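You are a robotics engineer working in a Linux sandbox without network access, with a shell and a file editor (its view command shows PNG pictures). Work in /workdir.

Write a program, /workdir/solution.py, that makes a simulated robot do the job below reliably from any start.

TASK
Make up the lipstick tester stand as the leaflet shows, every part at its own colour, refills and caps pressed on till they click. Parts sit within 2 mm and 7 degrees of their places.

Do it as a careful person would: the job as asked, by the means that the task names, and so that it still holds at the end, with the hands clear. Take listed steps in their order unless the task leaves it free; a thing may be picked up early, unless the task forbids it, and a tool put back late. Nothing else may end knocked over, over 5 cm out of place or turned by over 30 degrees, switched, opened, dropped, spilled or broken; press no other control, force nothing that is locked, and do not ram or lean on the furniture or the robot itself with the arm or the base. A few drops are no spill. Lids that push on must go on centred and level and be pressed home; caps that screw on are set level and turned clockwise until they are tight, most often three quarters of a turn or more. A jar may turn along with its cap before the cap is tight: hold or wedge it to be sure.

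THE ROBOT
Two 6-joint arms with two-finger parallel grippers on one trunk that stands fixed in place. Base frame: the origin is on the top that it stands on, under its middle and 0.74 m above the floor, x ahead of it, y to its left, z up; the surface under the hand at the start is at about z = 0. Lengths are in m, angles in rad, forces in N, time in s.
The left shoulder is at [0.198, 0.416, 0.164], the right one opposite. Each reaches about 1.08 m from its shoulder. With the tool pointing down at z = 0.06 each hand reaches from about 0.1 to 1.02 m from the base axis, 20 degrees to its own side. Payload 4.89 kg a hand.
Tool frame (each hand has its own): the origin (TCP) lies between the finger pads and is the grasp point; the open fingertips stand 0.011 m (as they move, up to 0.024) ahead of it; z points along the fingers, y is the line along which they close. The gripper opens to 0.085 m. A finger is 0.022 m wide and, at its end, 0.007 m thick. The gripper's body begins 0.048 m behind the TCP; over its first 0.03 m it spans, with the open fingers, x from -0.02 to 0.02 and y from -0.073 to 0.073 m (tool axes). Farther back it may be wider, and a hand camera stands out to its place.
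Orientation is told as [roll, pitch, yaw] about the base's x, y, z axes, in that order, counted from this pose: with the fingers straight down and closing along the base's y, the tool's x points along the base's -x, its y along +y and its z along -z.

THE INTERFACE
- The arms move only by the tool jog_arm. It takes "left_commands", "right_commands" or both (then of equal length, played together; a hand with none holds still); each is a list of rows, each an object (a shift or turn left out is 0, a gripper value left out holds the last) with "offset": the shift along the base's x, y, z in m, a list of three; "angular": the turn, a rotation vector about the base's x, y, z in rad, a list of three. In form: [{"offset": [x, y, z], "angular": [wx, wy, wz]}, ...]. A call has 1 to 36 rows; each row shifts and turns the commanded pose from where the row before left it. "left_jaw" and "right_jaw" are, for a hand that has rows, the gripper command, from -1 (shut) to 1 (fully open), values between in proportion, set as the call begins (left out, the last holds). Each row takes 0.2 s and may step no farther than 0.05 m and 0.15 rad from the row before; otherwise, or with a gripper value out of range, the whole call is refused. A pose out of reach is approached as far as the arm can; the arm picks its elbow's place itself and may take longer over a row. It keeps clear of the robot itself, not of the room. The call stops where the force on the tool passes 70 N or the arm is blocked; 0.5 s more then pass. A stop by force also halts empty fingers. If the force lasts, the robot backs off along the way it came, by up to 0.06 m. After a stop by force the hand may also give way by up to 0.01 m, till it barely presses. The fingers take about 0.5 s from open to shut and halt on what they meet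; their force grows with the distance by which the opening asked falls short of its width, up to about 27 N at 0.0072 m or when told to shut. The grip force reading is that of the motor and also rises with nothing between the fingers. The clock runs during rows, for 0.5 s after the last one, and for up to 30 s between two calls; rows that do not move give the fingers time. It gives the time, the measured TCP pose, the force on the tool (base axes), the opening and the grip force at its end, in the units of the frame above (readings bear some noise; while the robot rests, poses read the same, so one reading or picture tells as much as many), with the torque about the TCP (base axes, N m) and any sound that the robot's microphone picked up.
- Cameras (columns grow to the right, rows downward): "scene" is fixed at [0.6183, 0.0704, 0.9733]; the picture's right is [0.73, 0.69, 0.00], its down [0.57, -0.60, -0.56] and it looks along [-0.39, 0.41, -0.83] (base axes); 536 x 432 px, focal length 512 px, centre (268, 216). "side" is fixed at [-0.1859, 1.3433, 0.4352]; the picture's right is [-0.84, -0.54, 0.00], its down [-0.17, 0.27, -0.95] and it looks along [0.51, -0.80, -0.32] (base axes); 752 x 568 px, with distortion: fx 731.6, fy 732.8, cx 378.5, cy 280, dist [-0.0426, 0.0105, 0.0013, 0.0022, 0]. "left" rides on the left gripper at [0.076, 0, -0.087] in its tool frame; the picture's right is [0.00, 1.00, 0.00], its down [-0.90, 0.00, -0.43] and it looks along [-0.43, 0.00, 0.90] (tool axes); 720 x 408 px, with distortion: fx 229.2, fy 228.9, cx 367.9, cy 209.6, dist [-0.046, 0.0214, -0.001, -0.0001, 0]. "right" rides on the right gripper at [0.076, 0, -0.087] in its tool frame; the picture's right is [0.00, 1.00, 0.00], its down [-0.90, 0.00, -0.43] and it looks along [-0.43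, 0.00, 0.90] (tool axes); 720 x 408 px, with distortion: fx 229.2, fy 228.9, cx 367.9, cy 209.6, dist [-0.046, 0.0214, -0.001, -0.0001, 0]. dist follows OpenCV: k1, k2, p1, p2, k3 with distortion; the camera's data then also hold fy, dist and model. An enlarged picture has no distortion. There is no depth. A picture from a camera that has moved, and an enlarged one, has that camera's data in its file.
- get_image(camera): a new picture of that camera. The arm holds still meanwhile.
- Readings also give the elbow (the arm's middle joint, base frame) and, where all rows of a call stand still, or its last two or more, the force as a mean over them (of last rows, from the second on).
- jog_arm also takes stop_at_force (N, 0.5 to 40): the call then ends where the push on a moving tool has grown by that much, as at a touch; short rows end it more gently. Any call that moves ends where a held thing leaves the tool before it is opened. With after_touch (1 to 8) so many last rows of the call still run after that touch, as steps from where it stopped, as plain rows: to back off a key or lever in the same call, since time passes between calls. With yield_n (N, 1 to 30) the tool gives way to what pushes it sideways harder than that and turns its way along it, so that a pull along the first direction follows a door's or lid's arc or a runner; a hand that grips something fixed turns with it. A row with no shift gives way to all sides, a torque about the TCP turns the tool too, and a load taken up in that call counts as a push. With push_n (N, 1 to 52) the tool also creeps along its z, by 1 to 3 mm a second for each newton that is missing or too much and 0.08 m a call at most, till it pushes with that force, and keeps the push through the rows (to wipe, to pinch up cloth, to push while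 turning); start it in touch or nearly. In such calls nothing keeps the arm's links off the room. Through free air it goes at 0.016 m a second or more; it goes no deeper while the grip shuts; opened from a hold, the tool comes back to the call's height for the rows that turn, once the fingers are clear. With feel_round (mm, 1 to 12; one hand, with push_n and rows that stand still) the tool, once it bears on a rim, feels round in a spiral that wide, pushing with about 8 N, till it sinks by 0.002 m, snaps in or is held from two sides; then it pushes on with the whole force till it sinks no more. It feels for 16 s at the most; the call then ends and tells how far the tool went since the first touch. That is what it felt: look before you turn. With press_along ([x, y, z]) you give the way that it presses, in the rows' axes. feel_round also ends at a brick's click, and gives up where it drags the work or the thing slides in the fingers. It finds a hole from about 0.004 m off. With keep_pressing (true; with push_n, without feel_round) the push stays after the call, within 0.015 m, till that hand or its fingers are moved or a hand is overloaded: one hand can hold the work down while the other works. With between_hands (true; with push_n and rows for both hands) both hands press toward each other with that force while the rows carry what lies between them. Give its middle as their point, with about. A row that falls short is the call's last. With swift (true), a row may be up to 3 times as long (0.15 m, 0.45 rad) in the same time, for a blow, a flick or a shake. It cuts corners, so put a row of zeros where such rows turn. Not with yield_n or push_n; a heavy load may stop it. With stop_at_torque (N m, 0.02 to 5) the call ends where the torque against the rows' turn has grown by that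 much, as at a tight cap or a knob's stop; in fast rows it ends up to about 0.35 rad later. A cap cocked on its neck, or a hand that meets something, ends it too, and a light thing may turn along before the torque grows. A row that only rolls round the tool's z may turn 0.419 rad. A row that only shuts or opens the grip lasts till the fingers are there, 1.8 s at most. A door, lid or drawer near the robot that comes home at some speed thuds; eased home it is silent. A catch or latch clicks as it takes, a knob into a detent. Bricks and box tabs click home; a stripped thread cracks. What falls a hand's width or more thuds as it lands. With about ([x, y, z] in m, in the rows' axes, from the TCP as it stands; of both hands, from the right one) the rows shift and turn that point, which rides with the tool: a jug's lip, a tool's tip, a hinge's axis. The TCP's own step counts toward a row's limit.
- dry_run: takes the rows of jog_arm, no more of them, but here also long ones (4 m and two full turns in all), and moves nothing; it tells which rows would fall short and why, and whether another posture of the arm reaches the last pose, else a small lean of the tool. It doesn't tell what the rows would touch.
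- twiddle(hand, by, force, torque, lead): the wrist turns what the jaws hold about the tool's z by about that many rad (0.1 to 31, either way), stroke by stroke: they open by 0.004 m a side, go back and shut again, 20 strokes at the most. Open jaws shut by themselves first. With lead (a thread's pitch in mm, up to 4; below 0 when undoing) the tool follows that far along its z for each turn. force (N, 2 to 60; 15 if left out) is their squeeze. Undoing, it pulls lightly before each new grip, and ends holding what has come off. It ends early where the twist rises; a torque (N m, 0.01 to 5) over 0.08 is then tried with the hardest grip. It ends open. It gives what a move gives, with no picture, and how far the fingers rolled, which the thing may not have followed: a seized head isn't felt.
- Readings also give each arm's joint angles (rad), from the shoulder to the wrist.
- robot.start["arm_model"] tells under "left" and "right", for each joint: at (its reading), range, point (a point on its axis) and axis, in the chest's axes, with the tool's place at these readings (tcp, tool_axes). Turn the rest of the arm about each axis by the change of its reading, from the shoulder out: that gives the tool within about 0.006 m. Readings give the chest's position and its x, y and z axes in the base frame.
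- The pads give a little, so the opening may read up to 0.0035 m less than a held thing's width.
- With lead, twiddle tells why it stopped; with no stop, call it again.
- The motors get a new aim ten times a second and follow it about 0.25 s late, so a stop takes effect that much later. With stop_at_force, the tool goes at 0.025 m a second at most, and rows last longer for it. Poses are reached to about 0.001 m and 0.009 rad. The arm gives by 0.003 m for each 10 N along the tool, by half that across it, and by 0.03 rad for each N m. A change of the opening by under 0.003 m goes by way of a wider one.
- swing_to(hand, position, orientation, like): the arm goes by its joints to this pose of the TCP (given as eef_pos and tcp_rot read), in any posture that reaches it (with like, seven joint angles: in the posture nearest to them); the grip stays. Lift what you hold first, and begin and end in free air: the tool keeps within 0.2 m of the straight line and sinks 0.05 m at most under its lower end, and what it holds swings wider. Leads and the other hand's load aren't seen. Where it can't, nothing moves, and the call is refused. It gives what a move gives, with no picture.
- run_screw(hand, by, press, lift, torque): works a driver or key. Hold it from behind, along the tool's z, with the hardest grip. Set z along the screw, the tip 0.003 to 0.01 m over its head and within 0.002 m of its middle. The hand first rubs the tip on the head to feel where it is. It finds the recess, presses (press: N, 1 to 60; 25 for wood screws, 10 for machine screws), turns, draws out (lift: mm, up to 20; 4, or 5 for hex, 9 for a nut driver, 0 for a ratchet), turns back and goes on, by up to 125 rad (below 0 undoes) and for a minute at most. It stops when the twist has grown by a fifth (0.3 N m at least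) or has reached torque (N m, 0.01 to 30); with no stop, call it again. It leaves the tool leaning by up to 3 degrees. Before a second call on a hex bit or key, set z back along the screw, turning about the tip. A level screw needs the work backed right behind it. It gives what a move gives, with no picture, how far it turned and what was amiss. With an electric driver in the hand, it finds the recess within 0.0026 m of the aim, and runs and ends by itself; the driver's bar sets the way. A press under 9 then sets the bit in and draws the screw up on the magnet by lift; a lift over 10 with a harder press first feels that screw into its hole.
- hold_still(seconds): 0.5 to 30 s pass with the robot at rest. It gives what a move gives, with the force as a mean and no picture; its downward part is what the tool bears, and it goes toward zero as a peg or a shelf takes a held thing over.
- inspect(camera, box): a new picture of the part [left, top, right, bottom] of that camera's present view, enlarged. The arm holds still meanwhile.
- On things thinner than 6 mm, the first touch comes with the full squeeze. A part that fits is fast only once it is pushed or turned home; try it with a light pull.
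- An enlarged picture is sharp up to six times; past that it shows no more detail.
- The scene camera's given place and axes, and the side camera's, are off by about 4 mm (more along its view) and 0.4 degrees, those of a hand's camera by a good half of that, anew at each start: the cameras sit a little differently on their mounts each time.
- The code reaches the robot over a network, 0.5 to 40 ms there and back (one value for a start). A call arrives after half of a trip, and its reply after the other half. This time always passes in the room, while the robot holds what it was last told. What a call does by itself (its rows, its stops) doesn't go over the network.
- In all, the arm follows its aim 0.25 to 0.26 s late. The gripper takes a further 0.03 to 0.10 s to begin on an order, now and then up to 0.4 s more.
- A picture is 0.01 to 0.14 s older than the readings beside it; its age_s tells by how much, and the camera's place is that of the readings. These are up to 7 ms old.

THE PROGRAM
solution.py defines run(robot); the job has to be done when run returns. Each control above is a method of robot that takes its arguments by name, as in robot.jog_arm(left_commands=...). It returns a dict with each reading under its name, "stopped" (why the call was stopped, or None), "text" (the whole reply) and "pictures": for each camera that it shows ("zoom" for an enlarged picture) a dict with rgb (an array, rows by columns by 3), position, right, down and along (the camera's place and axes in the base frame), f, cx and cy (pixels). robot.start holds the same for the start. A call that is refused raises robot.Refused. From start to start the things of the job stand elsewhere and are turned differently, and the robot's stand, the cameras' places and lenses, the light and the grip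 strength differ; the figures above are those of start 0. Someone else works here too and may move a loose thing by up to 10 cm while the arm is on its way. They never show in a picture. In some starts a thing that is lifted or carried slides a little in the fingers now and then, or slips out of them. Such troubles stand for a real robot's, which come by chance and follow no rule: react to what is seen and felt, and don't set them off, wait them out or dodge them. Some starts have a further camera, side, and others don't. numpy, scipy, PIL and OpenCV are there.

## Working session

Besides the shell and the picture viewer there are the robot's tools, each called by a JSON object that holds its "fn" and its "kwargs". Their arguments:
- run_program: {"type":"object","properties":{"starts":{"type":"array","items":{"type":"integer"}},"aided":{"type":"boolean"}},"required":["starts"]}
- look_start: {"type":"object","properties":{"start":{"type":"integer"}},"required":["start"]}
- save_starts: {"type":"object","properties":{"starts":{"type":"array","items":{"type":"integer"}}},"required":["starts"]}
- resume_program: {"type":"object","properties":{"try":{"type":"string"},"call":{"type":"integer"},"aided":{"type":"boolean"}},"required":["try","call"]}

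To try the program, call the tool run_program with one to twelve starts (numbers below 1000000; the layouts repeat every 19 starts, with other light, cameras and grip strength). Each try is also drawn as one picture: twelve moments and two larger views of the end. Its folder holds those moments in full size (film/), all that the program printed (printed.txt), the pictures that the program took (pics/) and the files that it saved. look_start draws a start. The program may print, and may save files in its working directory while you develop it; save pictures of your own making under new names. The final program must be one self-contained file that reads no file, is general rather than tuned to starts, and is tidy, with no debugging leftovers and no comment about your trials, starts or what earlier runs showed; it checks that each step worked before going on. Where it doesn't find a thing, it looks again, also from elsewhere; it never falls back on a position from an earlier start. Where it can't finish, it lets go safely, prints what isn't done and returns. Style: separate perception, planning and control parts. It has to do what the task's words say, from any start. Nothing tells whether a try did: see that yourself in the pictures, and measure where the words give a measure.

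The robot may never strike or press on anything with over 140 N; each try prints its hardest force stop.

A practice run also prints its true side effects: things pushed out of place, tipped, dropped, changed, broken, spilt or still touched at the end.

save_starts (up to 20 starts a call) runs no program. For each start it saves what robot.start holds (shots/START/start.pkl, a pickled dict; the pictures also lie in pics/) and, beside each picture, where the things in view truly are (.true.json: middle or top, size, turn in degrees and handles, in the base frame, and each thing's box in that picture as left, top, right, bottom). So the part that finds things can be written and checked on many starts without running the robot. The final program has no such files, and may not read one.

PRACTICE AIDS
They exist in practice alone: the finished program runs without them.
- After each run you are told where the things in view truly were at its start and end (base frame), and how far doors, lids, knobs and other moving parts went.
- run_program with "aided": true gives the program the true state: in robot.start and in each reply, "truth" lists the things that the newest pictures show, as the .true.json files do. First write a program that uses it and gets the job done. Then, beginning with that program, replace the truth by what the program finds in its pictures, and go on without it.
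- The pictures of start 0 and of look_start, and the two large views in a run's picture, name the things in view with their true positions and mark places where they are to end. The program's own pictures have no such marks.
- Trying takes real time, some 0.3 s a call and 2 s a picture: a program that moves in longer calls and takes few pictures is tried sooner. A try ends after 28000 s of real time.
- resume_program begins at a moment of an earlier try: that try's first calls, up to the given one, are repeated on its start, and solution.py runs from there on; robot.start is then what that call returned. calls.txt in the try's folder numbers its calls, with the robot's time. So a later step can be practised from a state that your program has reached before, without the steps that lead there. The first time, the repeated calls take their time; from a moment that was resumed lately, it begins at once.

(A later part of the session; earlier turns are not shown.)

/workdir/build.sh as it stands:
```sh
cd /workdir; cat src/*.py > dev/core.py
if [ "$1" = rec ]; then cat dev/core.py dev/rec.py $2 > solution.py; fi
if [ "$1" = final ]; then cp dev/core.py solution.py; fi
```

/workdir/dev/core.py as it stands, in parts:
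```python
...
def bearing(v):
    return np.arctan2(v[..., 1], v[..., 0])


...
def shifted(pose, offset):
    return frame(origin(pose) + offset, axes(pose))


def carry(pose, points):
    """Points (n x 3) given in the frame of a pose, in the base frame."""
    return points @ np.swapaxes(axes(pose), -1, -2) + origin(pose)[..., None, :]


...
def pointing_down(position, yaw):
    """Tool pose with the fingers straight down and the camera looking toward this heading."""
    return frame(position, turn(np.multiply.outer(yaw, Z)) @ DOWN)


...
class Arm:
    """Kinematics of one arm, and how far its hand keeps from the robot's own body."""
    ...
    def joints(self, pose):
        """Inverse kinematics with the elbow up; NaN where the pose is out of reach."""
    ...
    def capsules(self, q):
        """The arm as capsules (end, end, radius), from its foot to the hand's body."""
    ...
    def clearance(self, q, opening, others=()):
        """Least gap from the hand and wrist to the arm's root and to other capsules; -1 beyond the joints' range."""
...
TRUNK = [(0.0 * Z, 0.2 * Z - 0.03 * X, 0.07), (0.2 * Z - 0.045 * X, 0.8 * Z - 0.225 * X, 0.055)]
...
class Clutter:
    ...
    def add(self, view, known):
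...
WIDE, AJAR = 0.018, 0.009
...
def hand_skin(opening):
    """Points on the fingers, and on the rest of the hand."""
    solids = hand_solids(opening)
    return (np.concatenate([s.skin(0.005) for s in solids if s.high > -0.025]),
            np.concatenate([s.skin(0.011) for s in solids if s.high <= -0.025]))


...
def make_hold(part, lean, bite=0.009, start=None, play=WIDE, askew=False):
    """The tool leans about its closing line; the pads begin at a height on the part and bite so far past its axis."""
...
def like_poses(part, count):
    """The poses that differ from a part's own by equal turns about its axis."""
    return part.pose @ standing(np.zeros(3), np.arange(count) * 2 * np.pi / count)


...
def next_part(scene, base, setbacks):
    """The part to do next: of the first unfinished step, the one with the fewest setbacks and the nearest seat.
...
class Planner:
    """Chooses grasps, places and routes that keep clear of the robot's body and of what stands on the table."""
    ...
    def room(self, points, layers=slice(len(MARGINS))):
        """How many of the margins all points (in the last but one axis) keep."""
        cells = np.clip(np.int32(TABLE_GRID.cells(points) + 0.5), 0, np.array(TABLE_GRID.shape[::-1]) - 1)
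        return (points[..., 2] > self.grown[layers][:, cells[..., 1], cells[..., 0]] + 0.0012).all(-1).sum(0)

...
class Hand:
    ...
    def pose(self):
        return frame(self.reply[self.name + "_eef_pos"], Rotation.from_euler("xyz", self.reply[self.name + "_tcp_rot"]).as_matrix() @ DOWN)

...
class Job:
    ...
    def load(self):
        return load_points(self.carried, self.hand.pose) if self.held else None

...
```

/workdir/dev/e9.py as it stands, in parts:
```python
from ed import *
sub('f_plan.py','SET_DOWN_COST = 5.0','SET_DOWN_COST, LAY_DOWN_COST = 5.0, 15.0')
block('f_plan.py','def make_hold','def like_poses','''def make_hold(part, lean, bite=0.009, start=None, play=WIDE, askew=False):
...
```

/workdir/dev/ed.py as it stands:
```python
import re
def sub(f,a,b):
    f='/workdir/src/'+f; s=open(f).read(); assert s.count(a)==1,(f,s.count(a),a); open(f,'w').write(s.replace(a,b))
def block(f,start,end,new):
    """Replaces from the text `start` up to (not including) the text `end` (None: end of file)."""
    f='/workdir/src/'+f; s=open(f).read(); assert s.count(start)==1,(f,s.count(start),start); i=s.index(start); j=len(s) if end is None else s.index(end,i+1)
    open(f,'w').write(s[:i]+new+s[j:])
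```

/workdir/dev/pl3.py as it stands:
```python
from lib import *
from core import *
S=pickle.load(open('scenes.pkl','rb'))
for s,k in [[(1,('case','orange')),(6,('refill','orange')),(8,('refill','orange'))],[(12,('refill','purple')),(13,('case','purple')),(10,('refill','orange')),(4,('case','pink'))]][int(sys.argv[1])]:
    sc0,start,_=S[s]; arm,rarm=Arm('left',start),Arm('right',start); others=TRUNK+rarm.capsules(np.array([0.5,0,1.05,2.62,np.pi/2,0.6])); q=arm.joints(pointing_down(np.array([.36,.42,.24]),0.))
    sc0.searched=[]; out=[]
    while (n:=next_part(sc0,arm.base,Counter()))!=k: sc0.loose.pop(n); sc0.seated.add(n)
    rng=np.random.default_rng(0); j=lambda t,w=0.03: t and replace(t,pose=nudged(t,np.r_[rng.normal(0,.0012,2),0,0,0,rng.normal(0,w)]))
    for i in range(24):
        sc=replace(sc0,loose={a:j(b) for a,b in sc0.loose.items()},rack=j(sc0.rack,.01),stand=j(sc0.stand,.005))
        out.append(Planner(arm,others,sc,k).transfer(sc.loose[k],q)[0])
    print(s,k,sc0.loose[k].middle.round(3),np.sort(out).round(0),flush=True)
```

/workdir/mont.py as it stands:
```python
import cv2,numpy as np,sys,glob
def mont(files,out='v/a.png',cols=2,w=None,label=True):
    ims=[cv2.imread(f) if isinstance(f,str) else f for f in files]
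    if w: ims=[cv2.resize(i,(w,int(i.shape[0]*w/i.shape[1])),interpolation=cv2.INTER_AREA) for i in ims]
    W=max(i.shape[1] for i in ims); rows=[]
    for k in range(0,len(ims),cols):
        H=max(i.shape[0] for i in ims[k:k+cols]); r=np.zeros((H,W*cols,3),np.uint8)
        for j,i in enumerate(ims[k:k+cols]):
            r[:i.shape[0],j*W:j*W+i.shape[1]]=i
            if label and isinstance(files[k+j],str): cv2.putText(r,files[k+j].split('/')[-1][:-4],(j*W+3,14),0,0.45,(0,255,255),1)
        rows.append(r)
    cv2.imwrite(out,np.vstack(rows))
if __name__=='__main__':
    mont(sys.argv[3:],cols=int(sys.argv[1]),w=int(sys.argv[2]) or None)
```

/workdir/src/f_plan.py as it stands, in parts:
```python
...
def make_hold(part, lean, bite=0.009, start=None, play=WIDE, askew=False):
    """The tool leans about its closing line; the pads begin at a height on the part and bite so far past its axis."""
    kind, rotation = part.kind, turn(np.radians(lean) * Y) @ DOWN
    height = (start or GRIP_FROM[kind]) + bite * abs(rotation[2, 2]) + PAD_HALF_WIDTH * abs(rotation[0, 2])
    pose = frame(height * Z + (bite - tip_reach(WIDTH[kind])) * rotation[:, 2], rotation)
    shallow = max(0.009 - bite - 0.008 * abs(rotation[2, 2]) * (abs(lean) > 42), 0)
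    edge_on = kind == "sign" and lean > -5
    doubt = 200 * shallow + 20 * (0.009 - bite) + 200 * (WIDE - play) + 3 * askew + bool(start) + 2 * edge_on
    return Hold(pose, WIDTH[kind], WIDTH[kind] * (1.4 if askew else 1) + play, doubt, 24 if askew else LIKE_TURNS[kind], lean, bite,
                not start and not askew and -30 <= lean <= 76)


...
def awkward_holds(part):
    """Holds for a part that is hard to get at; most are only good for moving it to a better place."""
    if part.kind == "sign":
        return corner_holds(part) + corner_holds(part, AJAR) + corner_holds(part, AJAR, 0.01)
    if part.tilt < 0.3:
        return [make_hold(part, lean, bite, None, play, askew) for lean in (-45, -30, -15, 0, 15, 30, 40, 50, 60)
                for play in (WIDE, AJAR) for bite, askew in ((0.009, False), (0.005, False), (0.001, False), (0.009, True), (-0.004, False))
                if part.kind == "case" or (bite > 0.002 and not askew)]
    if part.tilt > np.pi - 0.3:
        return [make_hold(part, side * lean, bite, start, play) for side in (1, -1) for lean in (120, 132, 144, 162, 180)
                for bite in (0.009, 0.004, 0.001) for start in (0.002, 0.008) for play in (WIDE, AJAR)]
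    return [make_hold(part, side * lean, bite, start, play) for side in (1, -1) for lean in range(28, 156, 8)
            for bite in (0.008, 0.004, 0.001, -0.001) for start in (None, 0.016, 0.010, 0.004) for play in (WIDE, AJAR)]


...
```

```bash
cd /workdir/dev; export OMP_NUM_THREADS=1; cat > pl4.py <<'EOF'
from lib import *
from core import *
S=pickle.load(open('scenes.pkl','rb')); s,k=1,('case','orange')
sc,start,_=S[s]; arm,rarm=Arm('left',start),Arm('right',start); others=TRUNK+rarm.capsules(np.array([0.5,0,1.05,2.62,np.pi/2,0.6])); q=arm.joints(pointing_down(np.array([.36,.42,.24]),0.))
sc.searched=[]
while (n:=next_part(sc,arm.base,Counter()))!=k: sc.loose.pop(n); sc.seated.add(n)
part=sc.loose[k]; P=Planner(arm,others,sc,k); print(part.middle,np.degrees(bearing(part.pose[:3,0])),np.degrees(bearing(part.middle-arm.base)))
rows=[]
for lean in (30,40,50,60,68,75):
  for bite in (0.009,0.005,0.001,-0.004,-0.007):
   for askew in (False,True):
    for start_ in (None,0.025):
     h=make_hold(part,lean,bite,start_,AJAR,askew); poses=like_poses(part,h.turns)@h.pose
     f,b=hand_skin(round(h.opening,3)); fr=P.room(carry(poses,f)); br=P.room(carry(poses,b)); Q=arm.joints(poses); gap=arm.clearance(np.nan_to_num(Q,nan=9.0),h.opening,others)
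     up=arm.clearance(np.nan_to_num(arm.joints(shifted(poses,.012*Z)),nan=9.0),h.width,others)
     i=np.argmax(np.minimum(gap,up)-10*((fr==0)|(br==0))); rows.append((round(gap[i]*1e3,1),round(up[i]*1e3,1),lean,bite,askew,start_,i,fr[i],br[i],poses[i][:3,2].round(2)))
for r in sorted(rows,key=lambda r:-min(r[:2]))[:22]: print(*r)
EOF
python pl4.py; grep -h "orange case" ../runs/0{12,13}_start1/log.txt ../runs/024_start115/log.txt ../runs/0*_start39/log.txt 2>/dev/null| grep -o "orange case [s0-9.]* [^;]*" | cut -c1-110 | sort | uniq | head -20
```

```text
[0.1575 0.3892 0.018 ] 45.00000000000001 -17.585730257324514
13.3 11.2 75 -0.007 True None 20 6 5 [-0.93  0.25 -0.26]
13.3 11.2 75 -0.007 True 0.025 20 6 5 [-0.93  0.25 -0.26]
13.1 11.1 68 -0.007 True 0.025 20 6 6 [-0.9   0.24 -0.37]
13.1 11.0 68 -0.007 True None 20 6 5 [-0.9   0.24 -0.37]
12.8 10.8 60 -0.007 True None 20 6 6 [-0.84  0.22 -0.5 ]
12.8 10.8 60 -0.007 True 0.025 20 6 6 [-0.84  0.22 -0.5 ]
12.3 10.5 50 -0.007 True None 20 6 6 [-0.74  0.2  -0.64]
12.3 10.5 50 -0.007 True 0.025 20 6 6 [-0.74  0.2  -0.64]
11.7 10.0 40 -0.007 True None 20 6 6 [-0.62  0.17 -0.77]
11.7 10.0 40 -0.007 True 0.025 20 6 6 [-0.62  0.17 -0.77]
10.3 8.3 68 -0.004 True None 20 6 5 [-0.9   0.24 -0.37]
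10.3 8.3 68 -0.004 True 0.025 20 6 6 [-0.9   0.24 -0.37]
10.4 8.3 75 -0.004 True None 20 6 5 [-0.93  0.25 -0.26]
10.4 8.3 75 -0.004 True 0.025 20 6 5 [-0.93  0.25 -0.26]
10.0 8.2 50 -0.004 True None 20 6 6 [-0.74  0.2  -0.64]
10.0 8.2 50 -0.004 True 0.025 20 6 6 [-0.74  0.2  -0.64]
10.2 8.2 60 -0.004 True None 20 6 6 [-0.84  0.22 -0.5 ]
10.2 8.2 60 -0.004 True 0.025 20 6 6 [-0.84  0.22 -0.5 ]
9.8 8.1 40 -0.004 True None 20 6 6 [-0.62  0.17 -0.77]
9.8 8.1 40 -0.004 True 0.025 20 6 6 [-0.62  0.17 -0.77]
6.3 7.4 75 -0.007 False None 3 6 6 [-0.68  0.68 -0.26]
6.3 7.5 75 -0.007 False 0.025 3 6 6 [-0.68  0.68 -0.26]
orange case 0.74 err (-0.6 0.9 0.0) tilt 0/0
orange case 0.80 err (-0.7 0.3 0.0) tilt 0/0
orange case 0.80 err (-1.3 -0.2 0.0) tilt 0/0
orange case 0.90 err (-1.0 0.7 0.0) tilt 0/0
orange case s0.83 d(0.1 0.3 -0.1) a(0.0 0.0 0.0) err (0.0 0.4 -0.1) tilt 0/0
orange case s0.90 d(-0.1 -0.0 -0.1) a(-0.2 -0.4 -0.0) err (-0.5 0.0 -0.3) tilt 1/0
orange case s0.90 d(-0.2 -0.3 -0.1) a(0.0 0.0 0.0) err (0.1 -0.5 -0.1) tilt 0/0
orange case s0.91 d(0.1 -0.5 0.0) a(0.0 0.0 -0.4) err (-0.7 -0.2 0.0) tilt 0/0
orange case s0.92 d(-0.1 0.0 -0.1) a(-0.1 -0.3 -0.0) err (-0.4 0.6 0.2) tilt 0/0
orange case s0.93 d(0.9 -0.2 0.6) a(0.0 0.0 0.0) err (-0.3 -0.7 0.6) tilt 0/0
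orange case s0.94 d(-0.0 -0.1 -0.0) a(-0.0 -0.0 -0.0) err (-0.4 0.8 0.1) tilt 0/0
orange case s0.94 d(1.0 1.1 0.0) a(0.0 0.0 0.4) err (-0.3 0.9 0.0) tilt 0/0
orange case s0.95 d(-0.0 -0.1 -0.0) a(-0.0 -0.0 0.0) err (-0.3 -0.3 0.4) tilt 0/1
orange case s0.96 d(-0.0 0.1 -0.1) a(-0.1 -0.2 -0.0) err (-0.2 1.1 -1.0) tilt 0/0
orange case s0.96 d(-0.0 0.1 -0.1) a(-0.1 -0.2 -0.0) err (0.1 -0.0 -0.4) tilt 0/0
orange case s0.96 d(0.5 -0.4 0.6) a(0.0 0.0 0.0) err (0.1 0.4 0.6) tilt 0/0
```

```bash
cd /workdir/dev; export OMP_NUM_THREADS=1; cat > /tmp/e.py <<'EOF'
import sys; sys.path.insert(0,'/workdir/dev')
from ed import *
sub('f_plan.py','''        return [make_hold(part, lean, bite, None, play, askew) for lean in (-45, -30, -15, 0, 15, 30, 40, 50, 60)
                for play in (WIDE, AJAR) for bite, askew in ((0.009, False), (0.005, False), (0.001, False), (0.009, True), (-0.004, False))
                if part.kind == "case" or (bite > 0.002 and not askew)]
''','''        bites = [(bite, False) for bite in (0.009, 0.005, 0.001, -0.004, -0.0065)] + [(0.009, True), (0.001, True)]
        return [make_hold(part, lean, bite, None, play, askew) for lean in (-45, -30, -15, 0, 15, 30, 40, 50, 60)
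                for play in (WIDE, AJAR) for bite, askew in (bites if part.kind == "case" else bites[:2])]
''')
sub('f_plan.py','not start and not askew and -30 <= lean <= 76)','not start and not askew and -30 <= lean <= 76 and bite > -0.005)')
sub('f_plan.py','+ 3 * askew + bool(start)','+ askew * (3 + 1000 * (0.009 - bite)) + bool(start)')
EOF
python /tmp/e.py; cd ..; sh build.sh; cd dev; sed -i 's/out.append(Planner(arm,others,sc,k).transfer(sc.loose\[k\],q)\[0\])/c,b=Planner(arm,others,sc,k).transfer(sc.loose[k],q); out.append(c); s==1 and b and print(round(c),b[1].lean,b[1].bite,b[1].turns,b[2],end=" | ")/' pl3.py; timeout 100 python pl3.py 0 | head -1
```

```text
14 50 -0.004 4 True | 9 50 -0.004 4 True | 19 60 -0.0065 4 False | 13 50 -0.004 4 True | 15 50 -0.004 4 True | 11 50 -0.004 4 True | 20 60 -0.0065 4 False | 19 60 -0.0065 4 False | 10 50 -0.004 4 True | 11 50 -0.004 4 True | 13 50 -0.004 4 True | 22 60 -0.0065 4 False | 20 60 -0.0065 4 False | 16 50 -0.004 4 True | 15 50 -0.004 4 True | 16 50 -0.004 4 True | 15 50 -0.004 4 True | 19 60 -0.0065 4 False | 23 60 -0.0065 4 False | 15 50 -0.004 4 True | 19 60 -0.0065 4 False | 19 60 -0.0065 4 False | 19 60 -0.0065 4 False | 19 60 -0.0065 4 False | 1 ('case', 'orange') [0.157 0.389 0.018] [ 9. 10. 11. 11. 13. 13. 14. 15. 15. 15. 15. 16. 16. 19. 19. 19. 19. 19. 19. 19. 20. 20. 22. 23.]Traceback (most recent call last):
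  File "/workdir/dev/pl3.py", line 12, in <module>
    print(s,k,sc0.loose[k].middle.round(3),np.sort(out).round(0),flush=True)
    ~~~~~^^^^^^^^^^^^^^^^^^^^^^^^^^^^^^^^^^^^^^^^^^^^^^^^^^^^^^^^^^^^^^^^^^^
BrokenPipeError: [Errno 32] Broken pipe
Exception ignored on flushing sys.stdout:
BrokenPipeError: [Errno 32] Broken pipe
```

```bash
cd /workdir; cat > dev/k_shallow.py <<'EOF'

_awk = awkward_holds
def awkward_holds(part): return [h for h in _awk(part) if h.bite != -0.004]
EOF
sh build.sh rec dev/k_shallow.py
```

```text
(no output)
```

{"fn": "run_program", "kwargs": {"starts": [128,129,130,131,132,133,134,135,136,139], "aided": true}}

```text
start 128: the program ran to its end; ended at 560 s after 335 calls; force stops 0; side effects: none; picture: runs/026_start128/film.png
truly, at the start (base frame, m): black tester stand middle [0.291, 0.635, 0.013], turned -100.0 degrees; red lipstick case middle [0.506, 0.904, 0.018], turned 122.0 degrees; orange lipstick case middle [0.262, 0.492, 0.018], turned 99.0 degrees; pink lipstick case middle [0.18, 0.627, 0.018], turned -75.0 degrees; purple lipstick case middle [0.392, 0.57, 0.018], turned 47.0 degrees; cream header sign middle [0.375, 0.385, 0.055], turned -103.0 degrees; red lipstick refill middle [0.1, 0.298, 0.031], turned -107.0 degrees; red-topped cap middle [0.356, 0.929, 0.024], turned -132.0 degrees; orange lipstick refill middle [0.177, 0.405, 0.031], turned 82.0 degrees; orange-topped cap middle [0.216, 0.815, 0.024], turned -111.0 degrees; pink lipstick refill middle [0.238, 0.235, 0.031], turned 78.0 degrees; pink-topped cap middle [0.312, 0.813, 0.024], turned -115.0 degrees; purple lipstick refill middle [0.221, 0.441, 0.031], turned -78.0 degrees; purple-topped cap middle [0.401, 0.758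, 0.024], turned -2.0 degrees; leaflet middle [0.639, 0.025, 0.133], turned -90.0 degrees; spray pump middle [0.355, 0.13, 0.057], turned -90.0 degrees
truly, at the end (base frame, m): black tester stand middle [0.291, 0.635, 0.013], turned -100.0 degrees; red lipstick case middle [0.291, 0.705, 0.03], turned 170.0 degrees; orange lipstick case middle [0.283, 0.661, 0.03], turned 170.0 degrees; pink lipstick case middle [0.276, 0.615, 0.03], turned -100.0 degrees; purple lipstick case middle [0.267, 0.57, 0.03], turned -10.0 degrees; cream header sign middle [0.327, 0.627, 0.069], turned -100.0 degrees; red lipstick refill middle [0.291, 0.705, 0.059], turned 48.0 degrees; red-topped cap middle [0.291, 0.705, 0.074], turned 37.0 degrees; orange lipstick refill middle [0.283, 0.661, 0.059], turned 177.0 degrees; orange-topped cap middle [0.283, 0.661, 0.074], turned -107.0 degrees; pink lipstick refill middle [0.276, 0.615, 0.059], turned 84.0 degrees; pink-topped cap middle [0.276, 0.615, 0.074], turned -123.0 degrees; purple lipstick refill middle [0.267, 0.57, 0.059], turned -88.0 degrees; purple-topped cap middle [0.267, 0.57, 0.074], turned -71.0 degrees; slotted sign holder middle [0.375, 0.385, 0.009], turned -103.0 degrees; leaflet middle [0.586, 0.523, 0.133], turned -74.0 degrees
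#40 60s TROUBLE the part is not where it was
#129 220s feel_round 
#231 391s feel_round 
#253 425s feel_round 
The tester stand is made up.
#335 560s end cpu 41 rss 228

start 129: the program ran to its end; ended at 598 s after 346 calls; force stops 0; side effects: none; picture: runs/026_start129/film.png
truly, at the start (base frame, m): black tester stand middle [0.143, 0.691, 0.013], turned 124.0 degrees; red lipstick case middle [0.308, 0.688, 0.018], turned 147.0 degrees; orange lipstick case middle [0.121, 0.883, 0.018], turned -39.0 degrees; pink lipstick case middle [0.297, 0.884, 0.018], turned 23.0 degrees; purple lipstick case middle [0.481, 0.83, 0.018], turned -31.0 degrees; cream header sign middle [0.406, 0.317, 0.055], turned -91.0 degrees; red-topped cap middle [0.327, 0.784, 0.024], turned 177.0 degrees; orange lipstick refill middle [0.256, 0.42, 0.031], turned -104.0 degrees; orange-topped cap middle [0.219, 0.878, 0.024], turned 46.0 degrees; pink lipstick refill middle [0.265, 0.329, 0.031], turned 0.0 degrees; pink-topped cap middle [0.361, 0.687, 0.024], turned -87.0 degrees; purple lipstick refill middle [0.361, 0.433, 0.031], turned -59.0 degrees; purple-topped cap middle [0.41, 0.777, 0.024], turned 11.0 degrees; supply carton middle [0.655, -0.405, 0.055], turned -96.0 degrees; supply carton middle [0.465, -0.485, 0.045], turned -86.0 degrees; leaflet middle [0.639, 0.025, 0.133], turned -90.0 degrees
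truly, at the end (base frame, m): black tester stand middle [0.146, 0.686, 0.013], turned 125.0 degrees; red lipstick case middle [0.195, 0.637, 0.03], turned 125.0 degrees; orange lipstick case middle [0.169, 0.675, 0.03], turned -55.0 degrees; pink lipstick case middle [0.143, 0.713, 0.03], turned 35.0 degrees; purple lipstick case middle [0.117, 0.75, 0.03], turned 125.0 degrees; cream header sign middle [0.116, 0.666, 0.062], turned -55.0 degrees; red lipstick refill middle [0.195, 0.637, 0.059], turned -40.0 degrees; red-topped cap middle [0.195, 0.637, 0.074], turned 76.0 degrees; orange lipstick refill middle [0.169, 0.675, 0.059], turned 80.0 degrees; orange-topped cap middle [0.169, 0.675, 0.074], turned 20.0 degrees; pink lipstick refill middle [0.143, 0.713, 0.059], turned 154.0 degrees; pink-topped cap middle [0.143, 0.713, 0.074], turned 81.0 degrees; purple lipstick refill middle [0.117, 0.75, 0.059], turned -24.0 degrees; purple-topped cap middle [0.117, 0.75, 0.074], turned 46.0 degrees; refill holder middle [0.173, 0.302, 0.014], turned -76.0 degrees
#51 78s feel_round 
#73 113s feel_round 
#95 149s feel_round 
#107 182s TROUBLE the part is not in its seat
The tester stand is made up.
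#346 598s end cpu 37 rss 224

start 130: the program ran to its end; ended at 558 s after 343 calls; force stops 0; side effects: none; picture: runs/026_start130/film.png
truly, at the start (base frame, m): black tester stand middle [0.302, 0.65, 0.013], turned -13.0 degrees; red lipstick case middle [0.138, 0.604, 0.018], turned -92.0 degrees; orange lipstick case middle [0.243, 0.806, 0.018], turned -29.0 degrees; pink lipstick case middle [0.043, 0.763, 0.018], turned -166.0 degrees; purple lipstick case middle [0.136, 0.821, 0.018], turned -148.0 degrees; cream header sign middle [0.471, 0.31, 0.055], turned -110.0 degrees; red lipstick refill middle [0.117, 0.225, 0.031], turned -16.0 degrees; red-topped cap middle [0.343, 0.844, 0.024], turned -104.0 degrees; orange lipstick refill middle [0.173, 0.316, 0.031], turned 26.0 degrees; orange-topped cap middle [0.425, 0.759, 0.024], turned -106.0 degrees; pink lipstick refill middle [0.282, 0.229, 0.031], turned 109.0 degrees; pink-topped cap middle [0.342, 0.757, 0.024], turned 80.0 degrees; purple lipstick refill middle [0.321, 0.362, 0.039], turned -26.0 degrees; purple-topped cap middle [0.448, 0.608, 0.024], turned 20.0 degrees; spray pump middle [0.355, 0.13, 0.057], turned -90.0 degrees; pump holder middle [0.355, 0.13, 0.041], turned -90.0 degrees
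truly, at the end (base frame, m): black tester stand middle [0.303, 0.65, 0.013], turned -13.0 degrees; red lipstick case middle [0.233, 0.654, 0.03], turned -103.0 degrees; orange lipstick case middle [0.277, 0.644, 0.03], turned -13.0 degrees; pink lipstick case middle [0.322, 0.633, 0.03], turned 167.0 degrees; purple lipstick case middle [0.367, 0.622, 0.03], turned 167.0 degrees; cream header sign middle [0.312, 0.685, 0.062], turned -13.0 degrees; red lipstick refill middle [0.233, 0.654, 0.059], turned 105.0 degrees; red-topped cap middle [0.233, 0.654, 0.074], turned 62.0 degrees; orange lipstick refill middle [0.277, 0.644, 0.059], turned 27.0 degrees; orange-topped cap middle [0.277, 0.644, 0.074], turned -74.0 degrees; pink lipstick refill middle [0.322, 0.633, 0.059], turned 51.0 degrees; pink-topped cap middle [0.322, 0.633, 0.074], turned -8.0 degrees; purple lipstick refill middle [0.367, 0.622, 0.059], turned -26.0 degrees; purple-topped cap middle [0.367, 0.622, 0.074], turned 7.0 degrees; leaflet middle [0.633, 0.64, 0.133], turned -89.0 degrees; refill holder middle [0.262, 0.361, 0.014], turned -93.0 degrees
#64 94s TROUBLE the fingers did not close on the part
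#237 384s feel_round 
#281 456s feel_round 
#303 489s feel_round 
The tester stand is made up.
#343 558s end cpu 40 rss 228

start 131: the program ran to its end; ended at 596 s after 350 calls; force stops 0; side effects: none; picture: runs/026_start131/film.png
truly, at the start (base frame, m): black tester stand middle [0.25, 0.615, 0.013], turned -86.0 degrees; red lipstick case middle [0.526, 0.85, 0.018], turned 145.0 degrees; orange lipstick case middle [0.438, 0.566, 0.018], turned 111.0 degrees; pink lipstick case middle [0.216, 0.759, 0.018], turned -146.0 degrees; purple lipstick case middle [0.409, 0.731, 0.018], turned 31.0 degrees; cream header sign middle [0.431, 0.219, 0.055], turned -97.0 degrees; red lipstick refill middle [0.161, 0.309, 0.031], turned 71.0 degrees; red-topped cap middle [0.415, 0.792, 0.024], turned -157.0 degrees; orange lipstick refill middle [0.187, 0.409, 0.031], turned -148.0 degrees; orange-topped cap middle [0.319, 0.752, 0.024], turned 89.0 degrees; pink lipstick refill middle [0.294, 0.203, 0.039], turned -83.0 degrees; pink-topped cap middle [0.374, 0.68, 0.024], turned 2.0 degrees; purple lipstick refill middle [0.33, 0.429, 0.031], turned -33.0 degrees; purple-topped cap middle [0.375, 0.635, 0.024], turned 159.0 degrees; spray pump middle [0.355, 0.08, 0.057], turned -90.0 degrees; pump holder middle [0.355, 0.08, 0.041], turned -90.0 degrees
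truly, at the end (base frame, m): black tester stand middle [0.25, 0.615, 0.013], turned -86.0 degrees; red lipstick case middle [0.233, 0.683, 0.03], turned -86.0 degrees; orange lipstick case middle [0.237, 0.638, 0.03], turned -176.0 degrees; pink lipstick case middle [0.24, 0.591, 0.03], turned -176.0 degrees; purple lipstick case middle [0.243, 0.545, 0.03], turned -86.0 degrees; cream header sign middle [0.286, 0.617, 0.062], turned -86.0 degrees; red lipstick refill middle [0.233, 0.683, 0.059], turned -150.0 degrees; red-topped cap middle [0.233, 0.683, 0.074], turned -122.0 degrees; orange lipstick refill middle [0.237, 0.638, 0.059], turned -54.0 degrees; orange-topped cap middle [0.237, 0.638, 0.074], turned -12.0 degrees; pink lipstick refill middle [0.24, 0.591, 0.059], turned -78.0 degrees; pink-topped cap middle [0.24, 0.591, 0.074], turned 67.0 degrees; purple lipstick refill middle [0.243, 0.545, 0.059], turned -89.0 degrees; purple-topped cap middle [0.243, 0.545, 0.074], turned -47.0 degrees; leaflet middle [0.63, 0.572, 0.133], turned -90.0 degrees
#72 119s TROUBLE the fingers did not close on the part
#289 488s feel_round 
The tester stand is made up.
#350 596s end cpu 44 rss 228

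start 132: the program ran to its end; ended at 1412 s after 672 calls; force stops 4, the hardest at 110 N; side effects: neroli leaflet is still touched; picture: runs/026_start132/film.png
truly, at the start (base frame, m): black tester stand middle [0.259, 0.584, 0.013], turned 6.0 degrees; red lipstick case middle [0.156, 0.799, 0.018], turned 45.0 degrees; orange lipstick case middle [0.205, 0.693, 0.018], turned -4.0 degrees; pink lipstick case middle [0.325, 0.876, 0.018], turned 86.0 degrees; purple lipstick case middle [0.435, 0.704, 0.018], turned 178.0 degrees; cream header sign middle [0.394, 0.33, 0.055], turned -97.0 degrees; red lipstick refill middle [0.288, 0.242, 0.031], turned 180.0 degrees; red-topped cap middle [0.314, 0.708, 0.024], turned -129.0 degrees; orange lipstick refill middle [0.041, 0.553, 0.009], turned -132.0 degrees; orange-topped cap middle [0.397, 0.864, 0.024], turned -151.0 degrees; pink lipstick refill middle [0.306, 0.361, 0.039], turned -75.0 degrees; pink-topped cap middle [0.261, 0.793, 0.024], turned 4.0 degrees; purple lipstick refill middle [0.293, 0.408, 0.039], turned -75.0 degrees; purple-topped cap middle [0.358, 0.805, 0.024], turned 98.0 degrees; spray pump middle [0.355, 0.13, 0.057], turned -90.0 degrees; pump holder middle [0.355, 0.13, 0.041], turned -90.0 degrees
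truly, at the end (base frame, m): black tester stand middle [0.259, 0.584, 0.013], turned 6.0 degrees; red lipstick case middle [0.192, 0.564, 0.03], turned -83.0 degrees; orange lipstick case middle [0.237, 0.569, 0.03], turned 6.0 degrees; pink lipstick case middle [0.284, 0.574, 0.03], turned 96.0 degrees; purple lipstick case middle [0.329, 0.579, 0.03], turned -173.0 degrees; cream header sign middle [0.394, 0.33, 0.055], turned -97.0 degrees; red lipstick refill middle [0.192, 0.564, 0.059], turned 141.0 degrees; red-topped cap middle [0.192, 0.564, 0.074], turned 56.0 degrees; orange lipstick refill middle [0.237, 0.569, 0.059], turned -132.0 degrees; orange-topped cap middle [0.411, 0.936, 0.024], turned 138.0 degrees; pink lipstick refill middle [0.284, 0.574, 0.059], turned -54.0 degrees; pink-topped cap middle [0.284, 0.574, 0.074], turned -18.0 degrees; purple lipstick refill middle [0.329, 0.579, 0.059], turned 21.0 degrees; purple-topped cap middle [0.329, 0.579, 0.074], turned 46.0 degrees; leaflet middle [0.639, 0.062, 0.134], turned -85.0 degrees; supply carton middle [0.655, -0.405, 0.055], turned -96.0 degrees
#223 371s TROUBLE the part is not in the fingers
#296 535s TROUBLE the arm did not get where it was sent
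#365 714s TROUBLE the arm did not get where it was sent
#425 821s feel_round 
#493 978s TROUBLE the arm did not get where it was sent
#510 1044s TROUBLE the part is not where it was
Not done: orange cap, sign
#672 1412s end cpu 109 rss 274

start 133: the program ran to its end; ended at 581 s after 340 calls; force stops 0; side effects: none; picture: runs/026_start133/film.png
truly, at the start (base frame, m): black tester stand middle [0.293, 0.58, 0.013], turned -105.0 degrees; red lipstick case middle [0.135, 0.521, 0.018], turned 45.0 degrees; orange lipstick case middle [0.313, 0.858, 0.018], turned 140.0 degrees; pink lipstick case middle [0.297, 0.797, 0.018], turned -73.0 degrees; purple lipstick case middle [0.44, 0.567, 0.018], turned -23.0 degrees; cream header sign middle [0.434, 0.323, 0.055], turned -88.0 degrees; red lipstick refill middle [0.107, 0.288, 0.031], turned -58.0 degrees; red-topped cap middle [0.427, 0.835, 0.024], turned 105.0 degrees; orange lipstick refill middle [0.051, 0.268, 0.009], turned -17.0 degrees; orange-topped cap middle [0.47, 0.665, 0.024], turned 40.0 degrees; pink lipstick refill middle [0.368, 0.187, 0.031], turned 2.0 degrees; pink-topped cap middle [0.371, 0.779, 0.024], turned 117.0 degrees; purple lipstick refill middle [0.368, 0.258, 0.031], turned -164.0 degrees; purple-topped cap middle [0.306, 0.736, 0.024], turned 80.0 degrees; spray pump middle [0.355, 0.08, 0.057], turned -90.0 degrees; pump holder middle [0.355, 0.08, 0.041], turned -90.0 degrees
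truly, at the end (base frame, m): black tester stand middle [0.295, 0.58, 0.013], turned -104.0 degrees; red lipstick case middle [0.299, 0.65, 0.03], turned 76.0 degrees; orange lipstick case middle [0.289, 0.605, 0.03], turned -104.0 degrees; pink lipstick case middle [0.277, 0.56, 0.03], turned -104.0 degrees; purple lipstick case middle [0.266, 0.516, 0.03], turned -14.0 degrees; cream header sign middle [0.33, 0.572, 0.062], turned -104.0 degrees; red lipstick refill middle [0.299, 0.65, 0.059], turned 92.0 degrees; red-topped cap middle [0.299, 0.65, 0.074], turned 120.0 degrees; orange lipstick refill middle [0.289, 0.605, 0.059], turned -101.0 degrees; orange-topped cap middle [0.289, 0.605, 0.074], turned 147.0 degrees; pink lipstick refill middle [0.277, 0.56, 0.059], turned 18.0 degrees; pink-topped cap middle [0.277, 0.56, 0.074], turned 149.0 degrees; purple lipstick refill middle [0.266, 0.516, 0.059], turned -164.0 degrees; purple-topped cap middle [0.266, 0.516, 0.074], turned -66.0 degrees; leaflet middle [0.62, 0.546, 0.133], turned -93.0 degrees; slotted sign holder middle [0.434, 0.323, 0.009], turned -88.0 degrees
#81 129s feel_round 
The tester stand is made up.
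#340 581s end cpu 37 rss 228

start 134: the program ran to its end; ended at 782 s after 404 calls; force stops 0; side effects: lip cap purple is still touched; picture: runs/026_start134/film.png
truly, at the start (base frame, m): black tester stand middle [0.169, 0.206, 0.013], turned 155.0 degrees; red lipstick case middle [0.326, 0.302, 0.018], turned 3.0 degrees; orange lipstick case middle [0.158, 0.388, 0.018], turned 45.0 degrees; pink lipstick case middle [0.454, 0.155, 0.018], turned -40.0 degrees; purple lipstick case middle [0.226, 0.005, 0.018], turned 1.0 degrees; cream header sign middle [0.445, -0.237, 0.055], turned -100.0 degrees; red lipstick refill middle [0.062, -0.119, 0.031], turned 87.0 degrees; red-topped cap middle [0.331, 0.441, 0.024], turned 120.0 degrees; orange lipstick refill middle [0.281, 0.002, 0.031], turned 100.0 degrees; orange-topped cap middle [0.319, 0.195, 0.024], turned 169.0 degrees; pink lipstick refill middle [0.248, -0.246, 0.039], turned -86.0 degrees; pink-topped cap middle [0.465, 0.268, 0.024], turned 12.0 degrees; purple lipstick refill middle [0.141, -0.014, 0.031], turned -162.0 degrees; purple-topped cap middle [0.369, 0.188, 0.024], turned -29.0 degrees; leaflet middle [0.639, -0.475, 0.133], turned -90.0 degrees; slotted sign holder middle [0.445, -0.237, 0.009], turned -100.0 degrees
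truly, at the end (base frame, m): black tester stand middle [0.169, 0.206, 0.013], turned 155.0 degrees; red lipstick case middle [0.236, 0.187, 0.03], turned -25.0 degrees; orange lipstick case middle [0.194, 0.206, 0.03], turned 65.0 degrees; pink lipstick case middle [0.153, 0.227, 0.03], turned 65.0 degrees; purple lipstick case middle [0.112, 0.245, 0.031], turned -115.0 degrees; cream header sign middle [0.529, 0.418, 0.002], turned -137.0 degrees; red lipstick refill middle [0.236, 0.187, 0.059], turned 62.0 degrees; red-topped cap middle [0.236, 0.187, 0.074], turned -10.0 degrees; orange lipstick refill middle [0.194, 0.206, 0.059], turned -151.0 degrees; orange-topped cap middle [0.194, 0.206, 0.074], turned 158.0 degrees; pink lipstick refill middle [0.153, 0.227, 0.059], turned -170.0 degrees; pink-topped cap middle [0.153, 0.227, 0.074], turned 108.0 degrees; purple lipstick refill middle [0.115, 0.244, 0.06], turned 112.0 degrees; purple-topped cap middle [0.117, 0.243, 0.075], turned 66.0 degrees; leaflet middle [0.623, 0.072, 0.133], turned -90.0 degrees
#337 570s TROUBLE the part is not in the fingers
#353 604s TROUBLE there is no way to take the part
#367 673s TROUBLE there is no way to take the part
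#368 679s TROUBLE there is no free way
#376 699s TROUBLE there is no way to take the part
Not done: sign
#404 782s end cpu 111 rss 250

start 135: the program ran to its end; ended at 573 s after 330 calls; force stops 0; side effects: none; picture: runs/026_start135/film.png
truly, at the start (base frame, m): black tester stand middle [0.2, 0.66, 0.013], turned 49.0 degrees; red lipstick case middle [0.343, 0.789, 0.018], turned -35.0 degrees; orange lipstick case middle [0.336, 0.611, 0.018], turned -157.0 degrees; pink lipstick case middle [0.34, 0.896, 0.018], turned 80.0 degrees; purple lipstick case middle [0.252, 0.799, 0.018], turned -28.0 degrees; cream header sign middle [0.406, 0.318, 0.055], turned -88.0 degrees; red lipstick refill middle [0.159, 0.222, 0.031], turned 78.0 degrees; red-topped cap middle [0.403, 0.76, 0.024], turned 116.0 degrees; orange lipstick refill middle [0.259, 0.352, 0.031], turned 114.0 degrees; orange-topped cap middle [0.367, 0.718, 0.024], turned 100.0 degrees; pink lipstick refill middle [0.262, 0.186, 0.031], turned 94.0 degrees; pink-topped cap middle [0.47, 0.636, 0.024], turned 172.0 degrees; purple lipstick refill middle [0.326, 0.383, 0.031], turned 151.0 degrees; purple-topped cap middle [0.417, 0.685, 0.024], turned 170.0 degrees; spray pump middle [0.355, 0.08, 0.057], turned -90.0 degrees; pump holder middle [0.355, 0.08, 0.041], turned -90.0 degrees
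truly, at the end (base frame, m): black tester stand middle [0.2, 0.66, 0.013], turned 49.0 degrees; red lipstick case middle [0.164, 0.6, 0.03], turned -131.0 degrees; orange lipstick case middle [0.195, 0.634, 0.03], turned -131.0 degrees; pink lipstick case middle [0.224, 0.67, 0.03], turned -41.0 degrees; purple lipstick case middle [0.254, 0.704, 0.03], turned 139.0 degrees; cream header sign middle [0.173, 0.684, 0.062], turned 49.0 degrees; red lipstick refill middle [0.164, 0.6, 0.059], turned 113.0 degrees; red-topped cap middle [0.164, 0.6, 0.074], turned -43.0 degrees; orange lipstick refill middle [0.195, 0.634, 0.059], turned -152.0 degrees; orange-topped cap middle [0.195, 0.634, 0.074], turned 103.0 degrees; pink lipstick refill middle [0.224, 0.67, 0.059], turned 97.0 degrees; pink-topped cap middle [0.224, 0.67, 0.074], turned -169.0 degrees; purple lipstick refill middle [0.254, 0.704, 0.059], turned -176.0 degrees; purple-topped cap middle [0.254, 0.704, 0.074], turned -144.0 degrees; refill holder middle [0.26, 0.27, 0.014], turned -90.0 degrees
#74 119s feel_round 
#226 392s feel_round 
The tester stand is made up.
#330 573s end cpu 40 rss 228

start 136: the program ran to its end; ended at 551 s after 329 calls; force stops 0; side effects: none; picture: runs/026_start136/film.png
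truly, at the start (base frame, m): black tester stand middle [0.197, 0.692, 0.013], turned -77.0 degrees; red lipstick case middle [0.403, 0.529, 0.018], turned -145.0 degrees; orange lipstick case middle [0.465, 0.729, 0.018], turned -101.0 degrees; pink lipstick case middle [0.322, 0.538, 0.018], turned -146.0 degrees; purple lipstick case middle [0.377, 0.636, 0.018], turned -70.0 degrees; cream header sign middle [0.424, 0.254, 0.055], turned -53.0 degrees; red lipstick refill middle [0.18, 0.255, 0.031], turned -63.0 degrees; red-topped cap middle [0.307, 0.867, 0.024], turned -73.0 degrees; orange lipstick refill middle [0.173, 0.467, 0.031], turned -73.0 degrees; orange-topped cap middle [0.454, 0.791, 0.024], turned 106.0 degrees; pink lipstick refill middle [0.28, 0.241, 0.031], turned -112.0 degrees; pink-topped cap middle [0.362, 0.756, 0.024], turned -82.0 degrees; purple lipstick refill middle [0.21, 0.407, 0.031], turned 152.0 degrees; purple-topped cap middle [0.383, 0.797, 0.024], turned -70.0 degrees; spray pump middle [0.355, 0.13, 0.057], turned -90.0 degrees; pump holder middle [0.355, 0.13, 0.041], turned -90.0 degrees
truly, at the end (base frame, m): black tester stand middle [0.199, 0.692, 0.013], turned -77.0 degrees; red lipstick case middle [0.171, 0.756, 0.03], turned -77.0 degrees; orange lipstick case middle [0.182, 0.711, 0.03], turned 13.0 degrees; pink lipstick case middle [0.192, 0.668, 0.03], turned -167.0 degrees; purple lipstick case middle [0.203, 0.623, 0.03], turned -167.0 degrees; cream header sign middle [0.234, 0.7, 0.062], turned 103.0 degrees; red lipstick refill middle [0.171, 0.756, 0.059], turned 70.0 degrees; red-topped cap middle [0.171, 0.756, 0.074], turned -2.0 degrees; orange lipstick refill middle [0.182, 0.711, 0.059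], turned 14.0 degrees; orange-topped cap middle [0.182, 0.711, 0.074], turned -105.0 degrees; pink lipstick refill middle [0.192, 0.668, 0.059], turned -84.0 degrees; pink-topped cap middle [0.192, 0.668, 0.074], turned -56.0 degrees; purple lipstick refill middle [0.203, 0.623, 0.059], turned 165.0 degrees; purple-topped cap middle [0.203, 0.623, 0.074], turned -176.0 degrees; refill holder middle [0.26, 0.32, 0.014], turned -90.0 degrees
#61 96s feel_round 
#83 132s feel_round 
The tester stand is made up.
#329 551s end cpu 36 rss 228

start 139: the program ran to its end; ended at 591 s after 346 calls; force stops 0; side effects: none; picture: runs/026_start139/film.png
truly, at the start (base frame, m): black tester stand middle [0.217, 0.594, 0.013], turned -94.0 degrees; red lipstick case middle [0.388, 0.581, 0.018], turned 91.0 degrees; orange lipstick case middle [0.349, 0.692, 0.018], turned -62.0 degrees; pink lipstick case middle [0.225, 0.817, 0.018], turned -70.0 degrees; purple lipstick case middle [0.242, 0.926, 0.018], turned -109.0 degrees; cream header sign middle [0.378, 0.282, 0.055], turned -85.0 degrees; red lipstick refill middle [0.129, 0.208, 0.031], turned -122.0 degrees; red-topped cap middle [0.361, 0.932, 0.024], turned 88.0 degrees; orange lipstick refill middle [0.192, 0.346, 0.01], turned -163.0 degrees; orange-topped cap middle [0.401, 0.835, 0.024], turned 89.0 degrees; pink lipstick refill middle [0.32, 0.263, 0.031], turned -3.0 degrees; pink-topped cap middle [0.293, 0.752, 0.024], turned 88.0 degrees; purple lipstick refill middle [0.295, 0.379, 0.039], turned -87.0 degrees; purple-topped cap middle [0.444, 0.665, 0.024], turned 49.0 degrees; leaflet middle [0.639, 0.025, 0.133], turned -90.0 degrees; spray pump middle [0.355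, 0.13, 0.057], turned -90.0 degrees
truly, at the end (base frame, m): black tester stand middle [0.216, 0.594, 0.013], turned -95.0 degrees; red lipstick case middle [0.21, 0.665, 0.03], turned 85.0 degrees; orange lipstick case middle [0.206, 0.619, 0.03], turned -5.0 degrees; pink lipstick case middle [0.202, 0.573, 0.03], turned -5.0 degrees; purple lipstick case middle [0.198, 0.527, 0.03], turned -95.0 degrees; cream header sign middle [0.252, 0.591, 0.062], turned -95.0 degrees; red lipstick refill middle [0.21, 0.665, 0.059], turned -6.0 degrees; red-topped cap middle [0.21, 0.665, 0.074], turned 173.0 degrees; orange lipstick refill middle [0.206, 0.619, 0.059], turned -44.0 degrees; orange-topped cap middle [0.206, 0.619, 0.074], turned 144.0 degrees; pink lipstick refill middle [0.202, 0.573, 0.059], turned -141.0 degrees; pink-topped cap middle [0.202, 0.573, 0.074], turned 128.0 degrees; purple lipstick refill middle [0.198, 0.527, 0.059], turned -77.0 degrees; purple-topped cap middle [0.198, 0.527, 0.074], turned -78.0 degrees; leaflet middle [0.604, 0.504, 0.133], turned -89.0 degrees; refill holder middle [0.272, 0.355, 0.014], turned -87.0 degrees
#53 80s feel_round 
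#80 133s feel_round 
#122 198s feel_round 
The tester stand is made up.
#346 591s end cpu 34 rss 228
```

```bash
cd /workdir && ls && ls dev && wc -l src/* && ls runs 2>/dev/null | tail -15; ls -d */ | head -30
```

```text
build.sh
col1.py
col2.py
col3.py
col4.py
dev
e1.py
e2.py
exp_head.py
geo1.py
geo2.py
hm.py
hm2.py
kin0.py
kin_core.py
mont.py
obs.pkl
pics
runs
shots
solution.py
src
start0
t1.py
v
a.txt
b.txt
c1.py
c2.py
c3.py
c4.py
chaos.py
col.pkl
core.py
db.py
e1.py
e10.py
e2.py
e3.py
e4.py
e5.py
e6.py
e7.py
e8.py
e9.py
ed.py
ev.sh
f1.py
f2.py
f3.py
g1.py
g10.py
g11.py
g12.py
g13.py
g14.py
g15.py
g16.py
g17.py
g18.py
g19.py
g2.py
g20.py
g3.py
g3b.py
g4.py
g5.py
g6.py
g7.py
g8.py
g9.py
h0.py
h1.py
h2.py
h3.py
held.pkl
k_lean.py
k_shallow.py
k_sign.py
lg.sh
lib.py
m1.py
m2.py
m3.py
mkscenes.py
mkstate.py
o1.txt
o2.txt
p1.py
pk.py
pl1.py
pl2.py
pl3.py
pl4.py
rec.py
resume.py
rl.py
s1.py
s2.py
s3.py
s4.py
s5.py
scenes.pkl
sh.py
sl.py
state.pkl
survey_run.py
t0.py
t1.py
t_kin.py
tr.py
v1.py
x0.py
x1.py
   277 src/a_base.py
   105 src/b_things.py
   351 src/c_see.py
   316 src/d_fine.py
   335 src/e_map.py
   448 src/f_plan.py
   122 src/g_hand.py
   450 src/h_job.py
  2404 total
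025_start123
025_start124
025_start125
025_start126
025_start127
026_start128
026_start129
026_start130
026_start131
026_start132
026_start133
026_start134
026_start135
026_start136
026_start139
dev/
pics/
runs/
shots/
src/
start0/
v/
```

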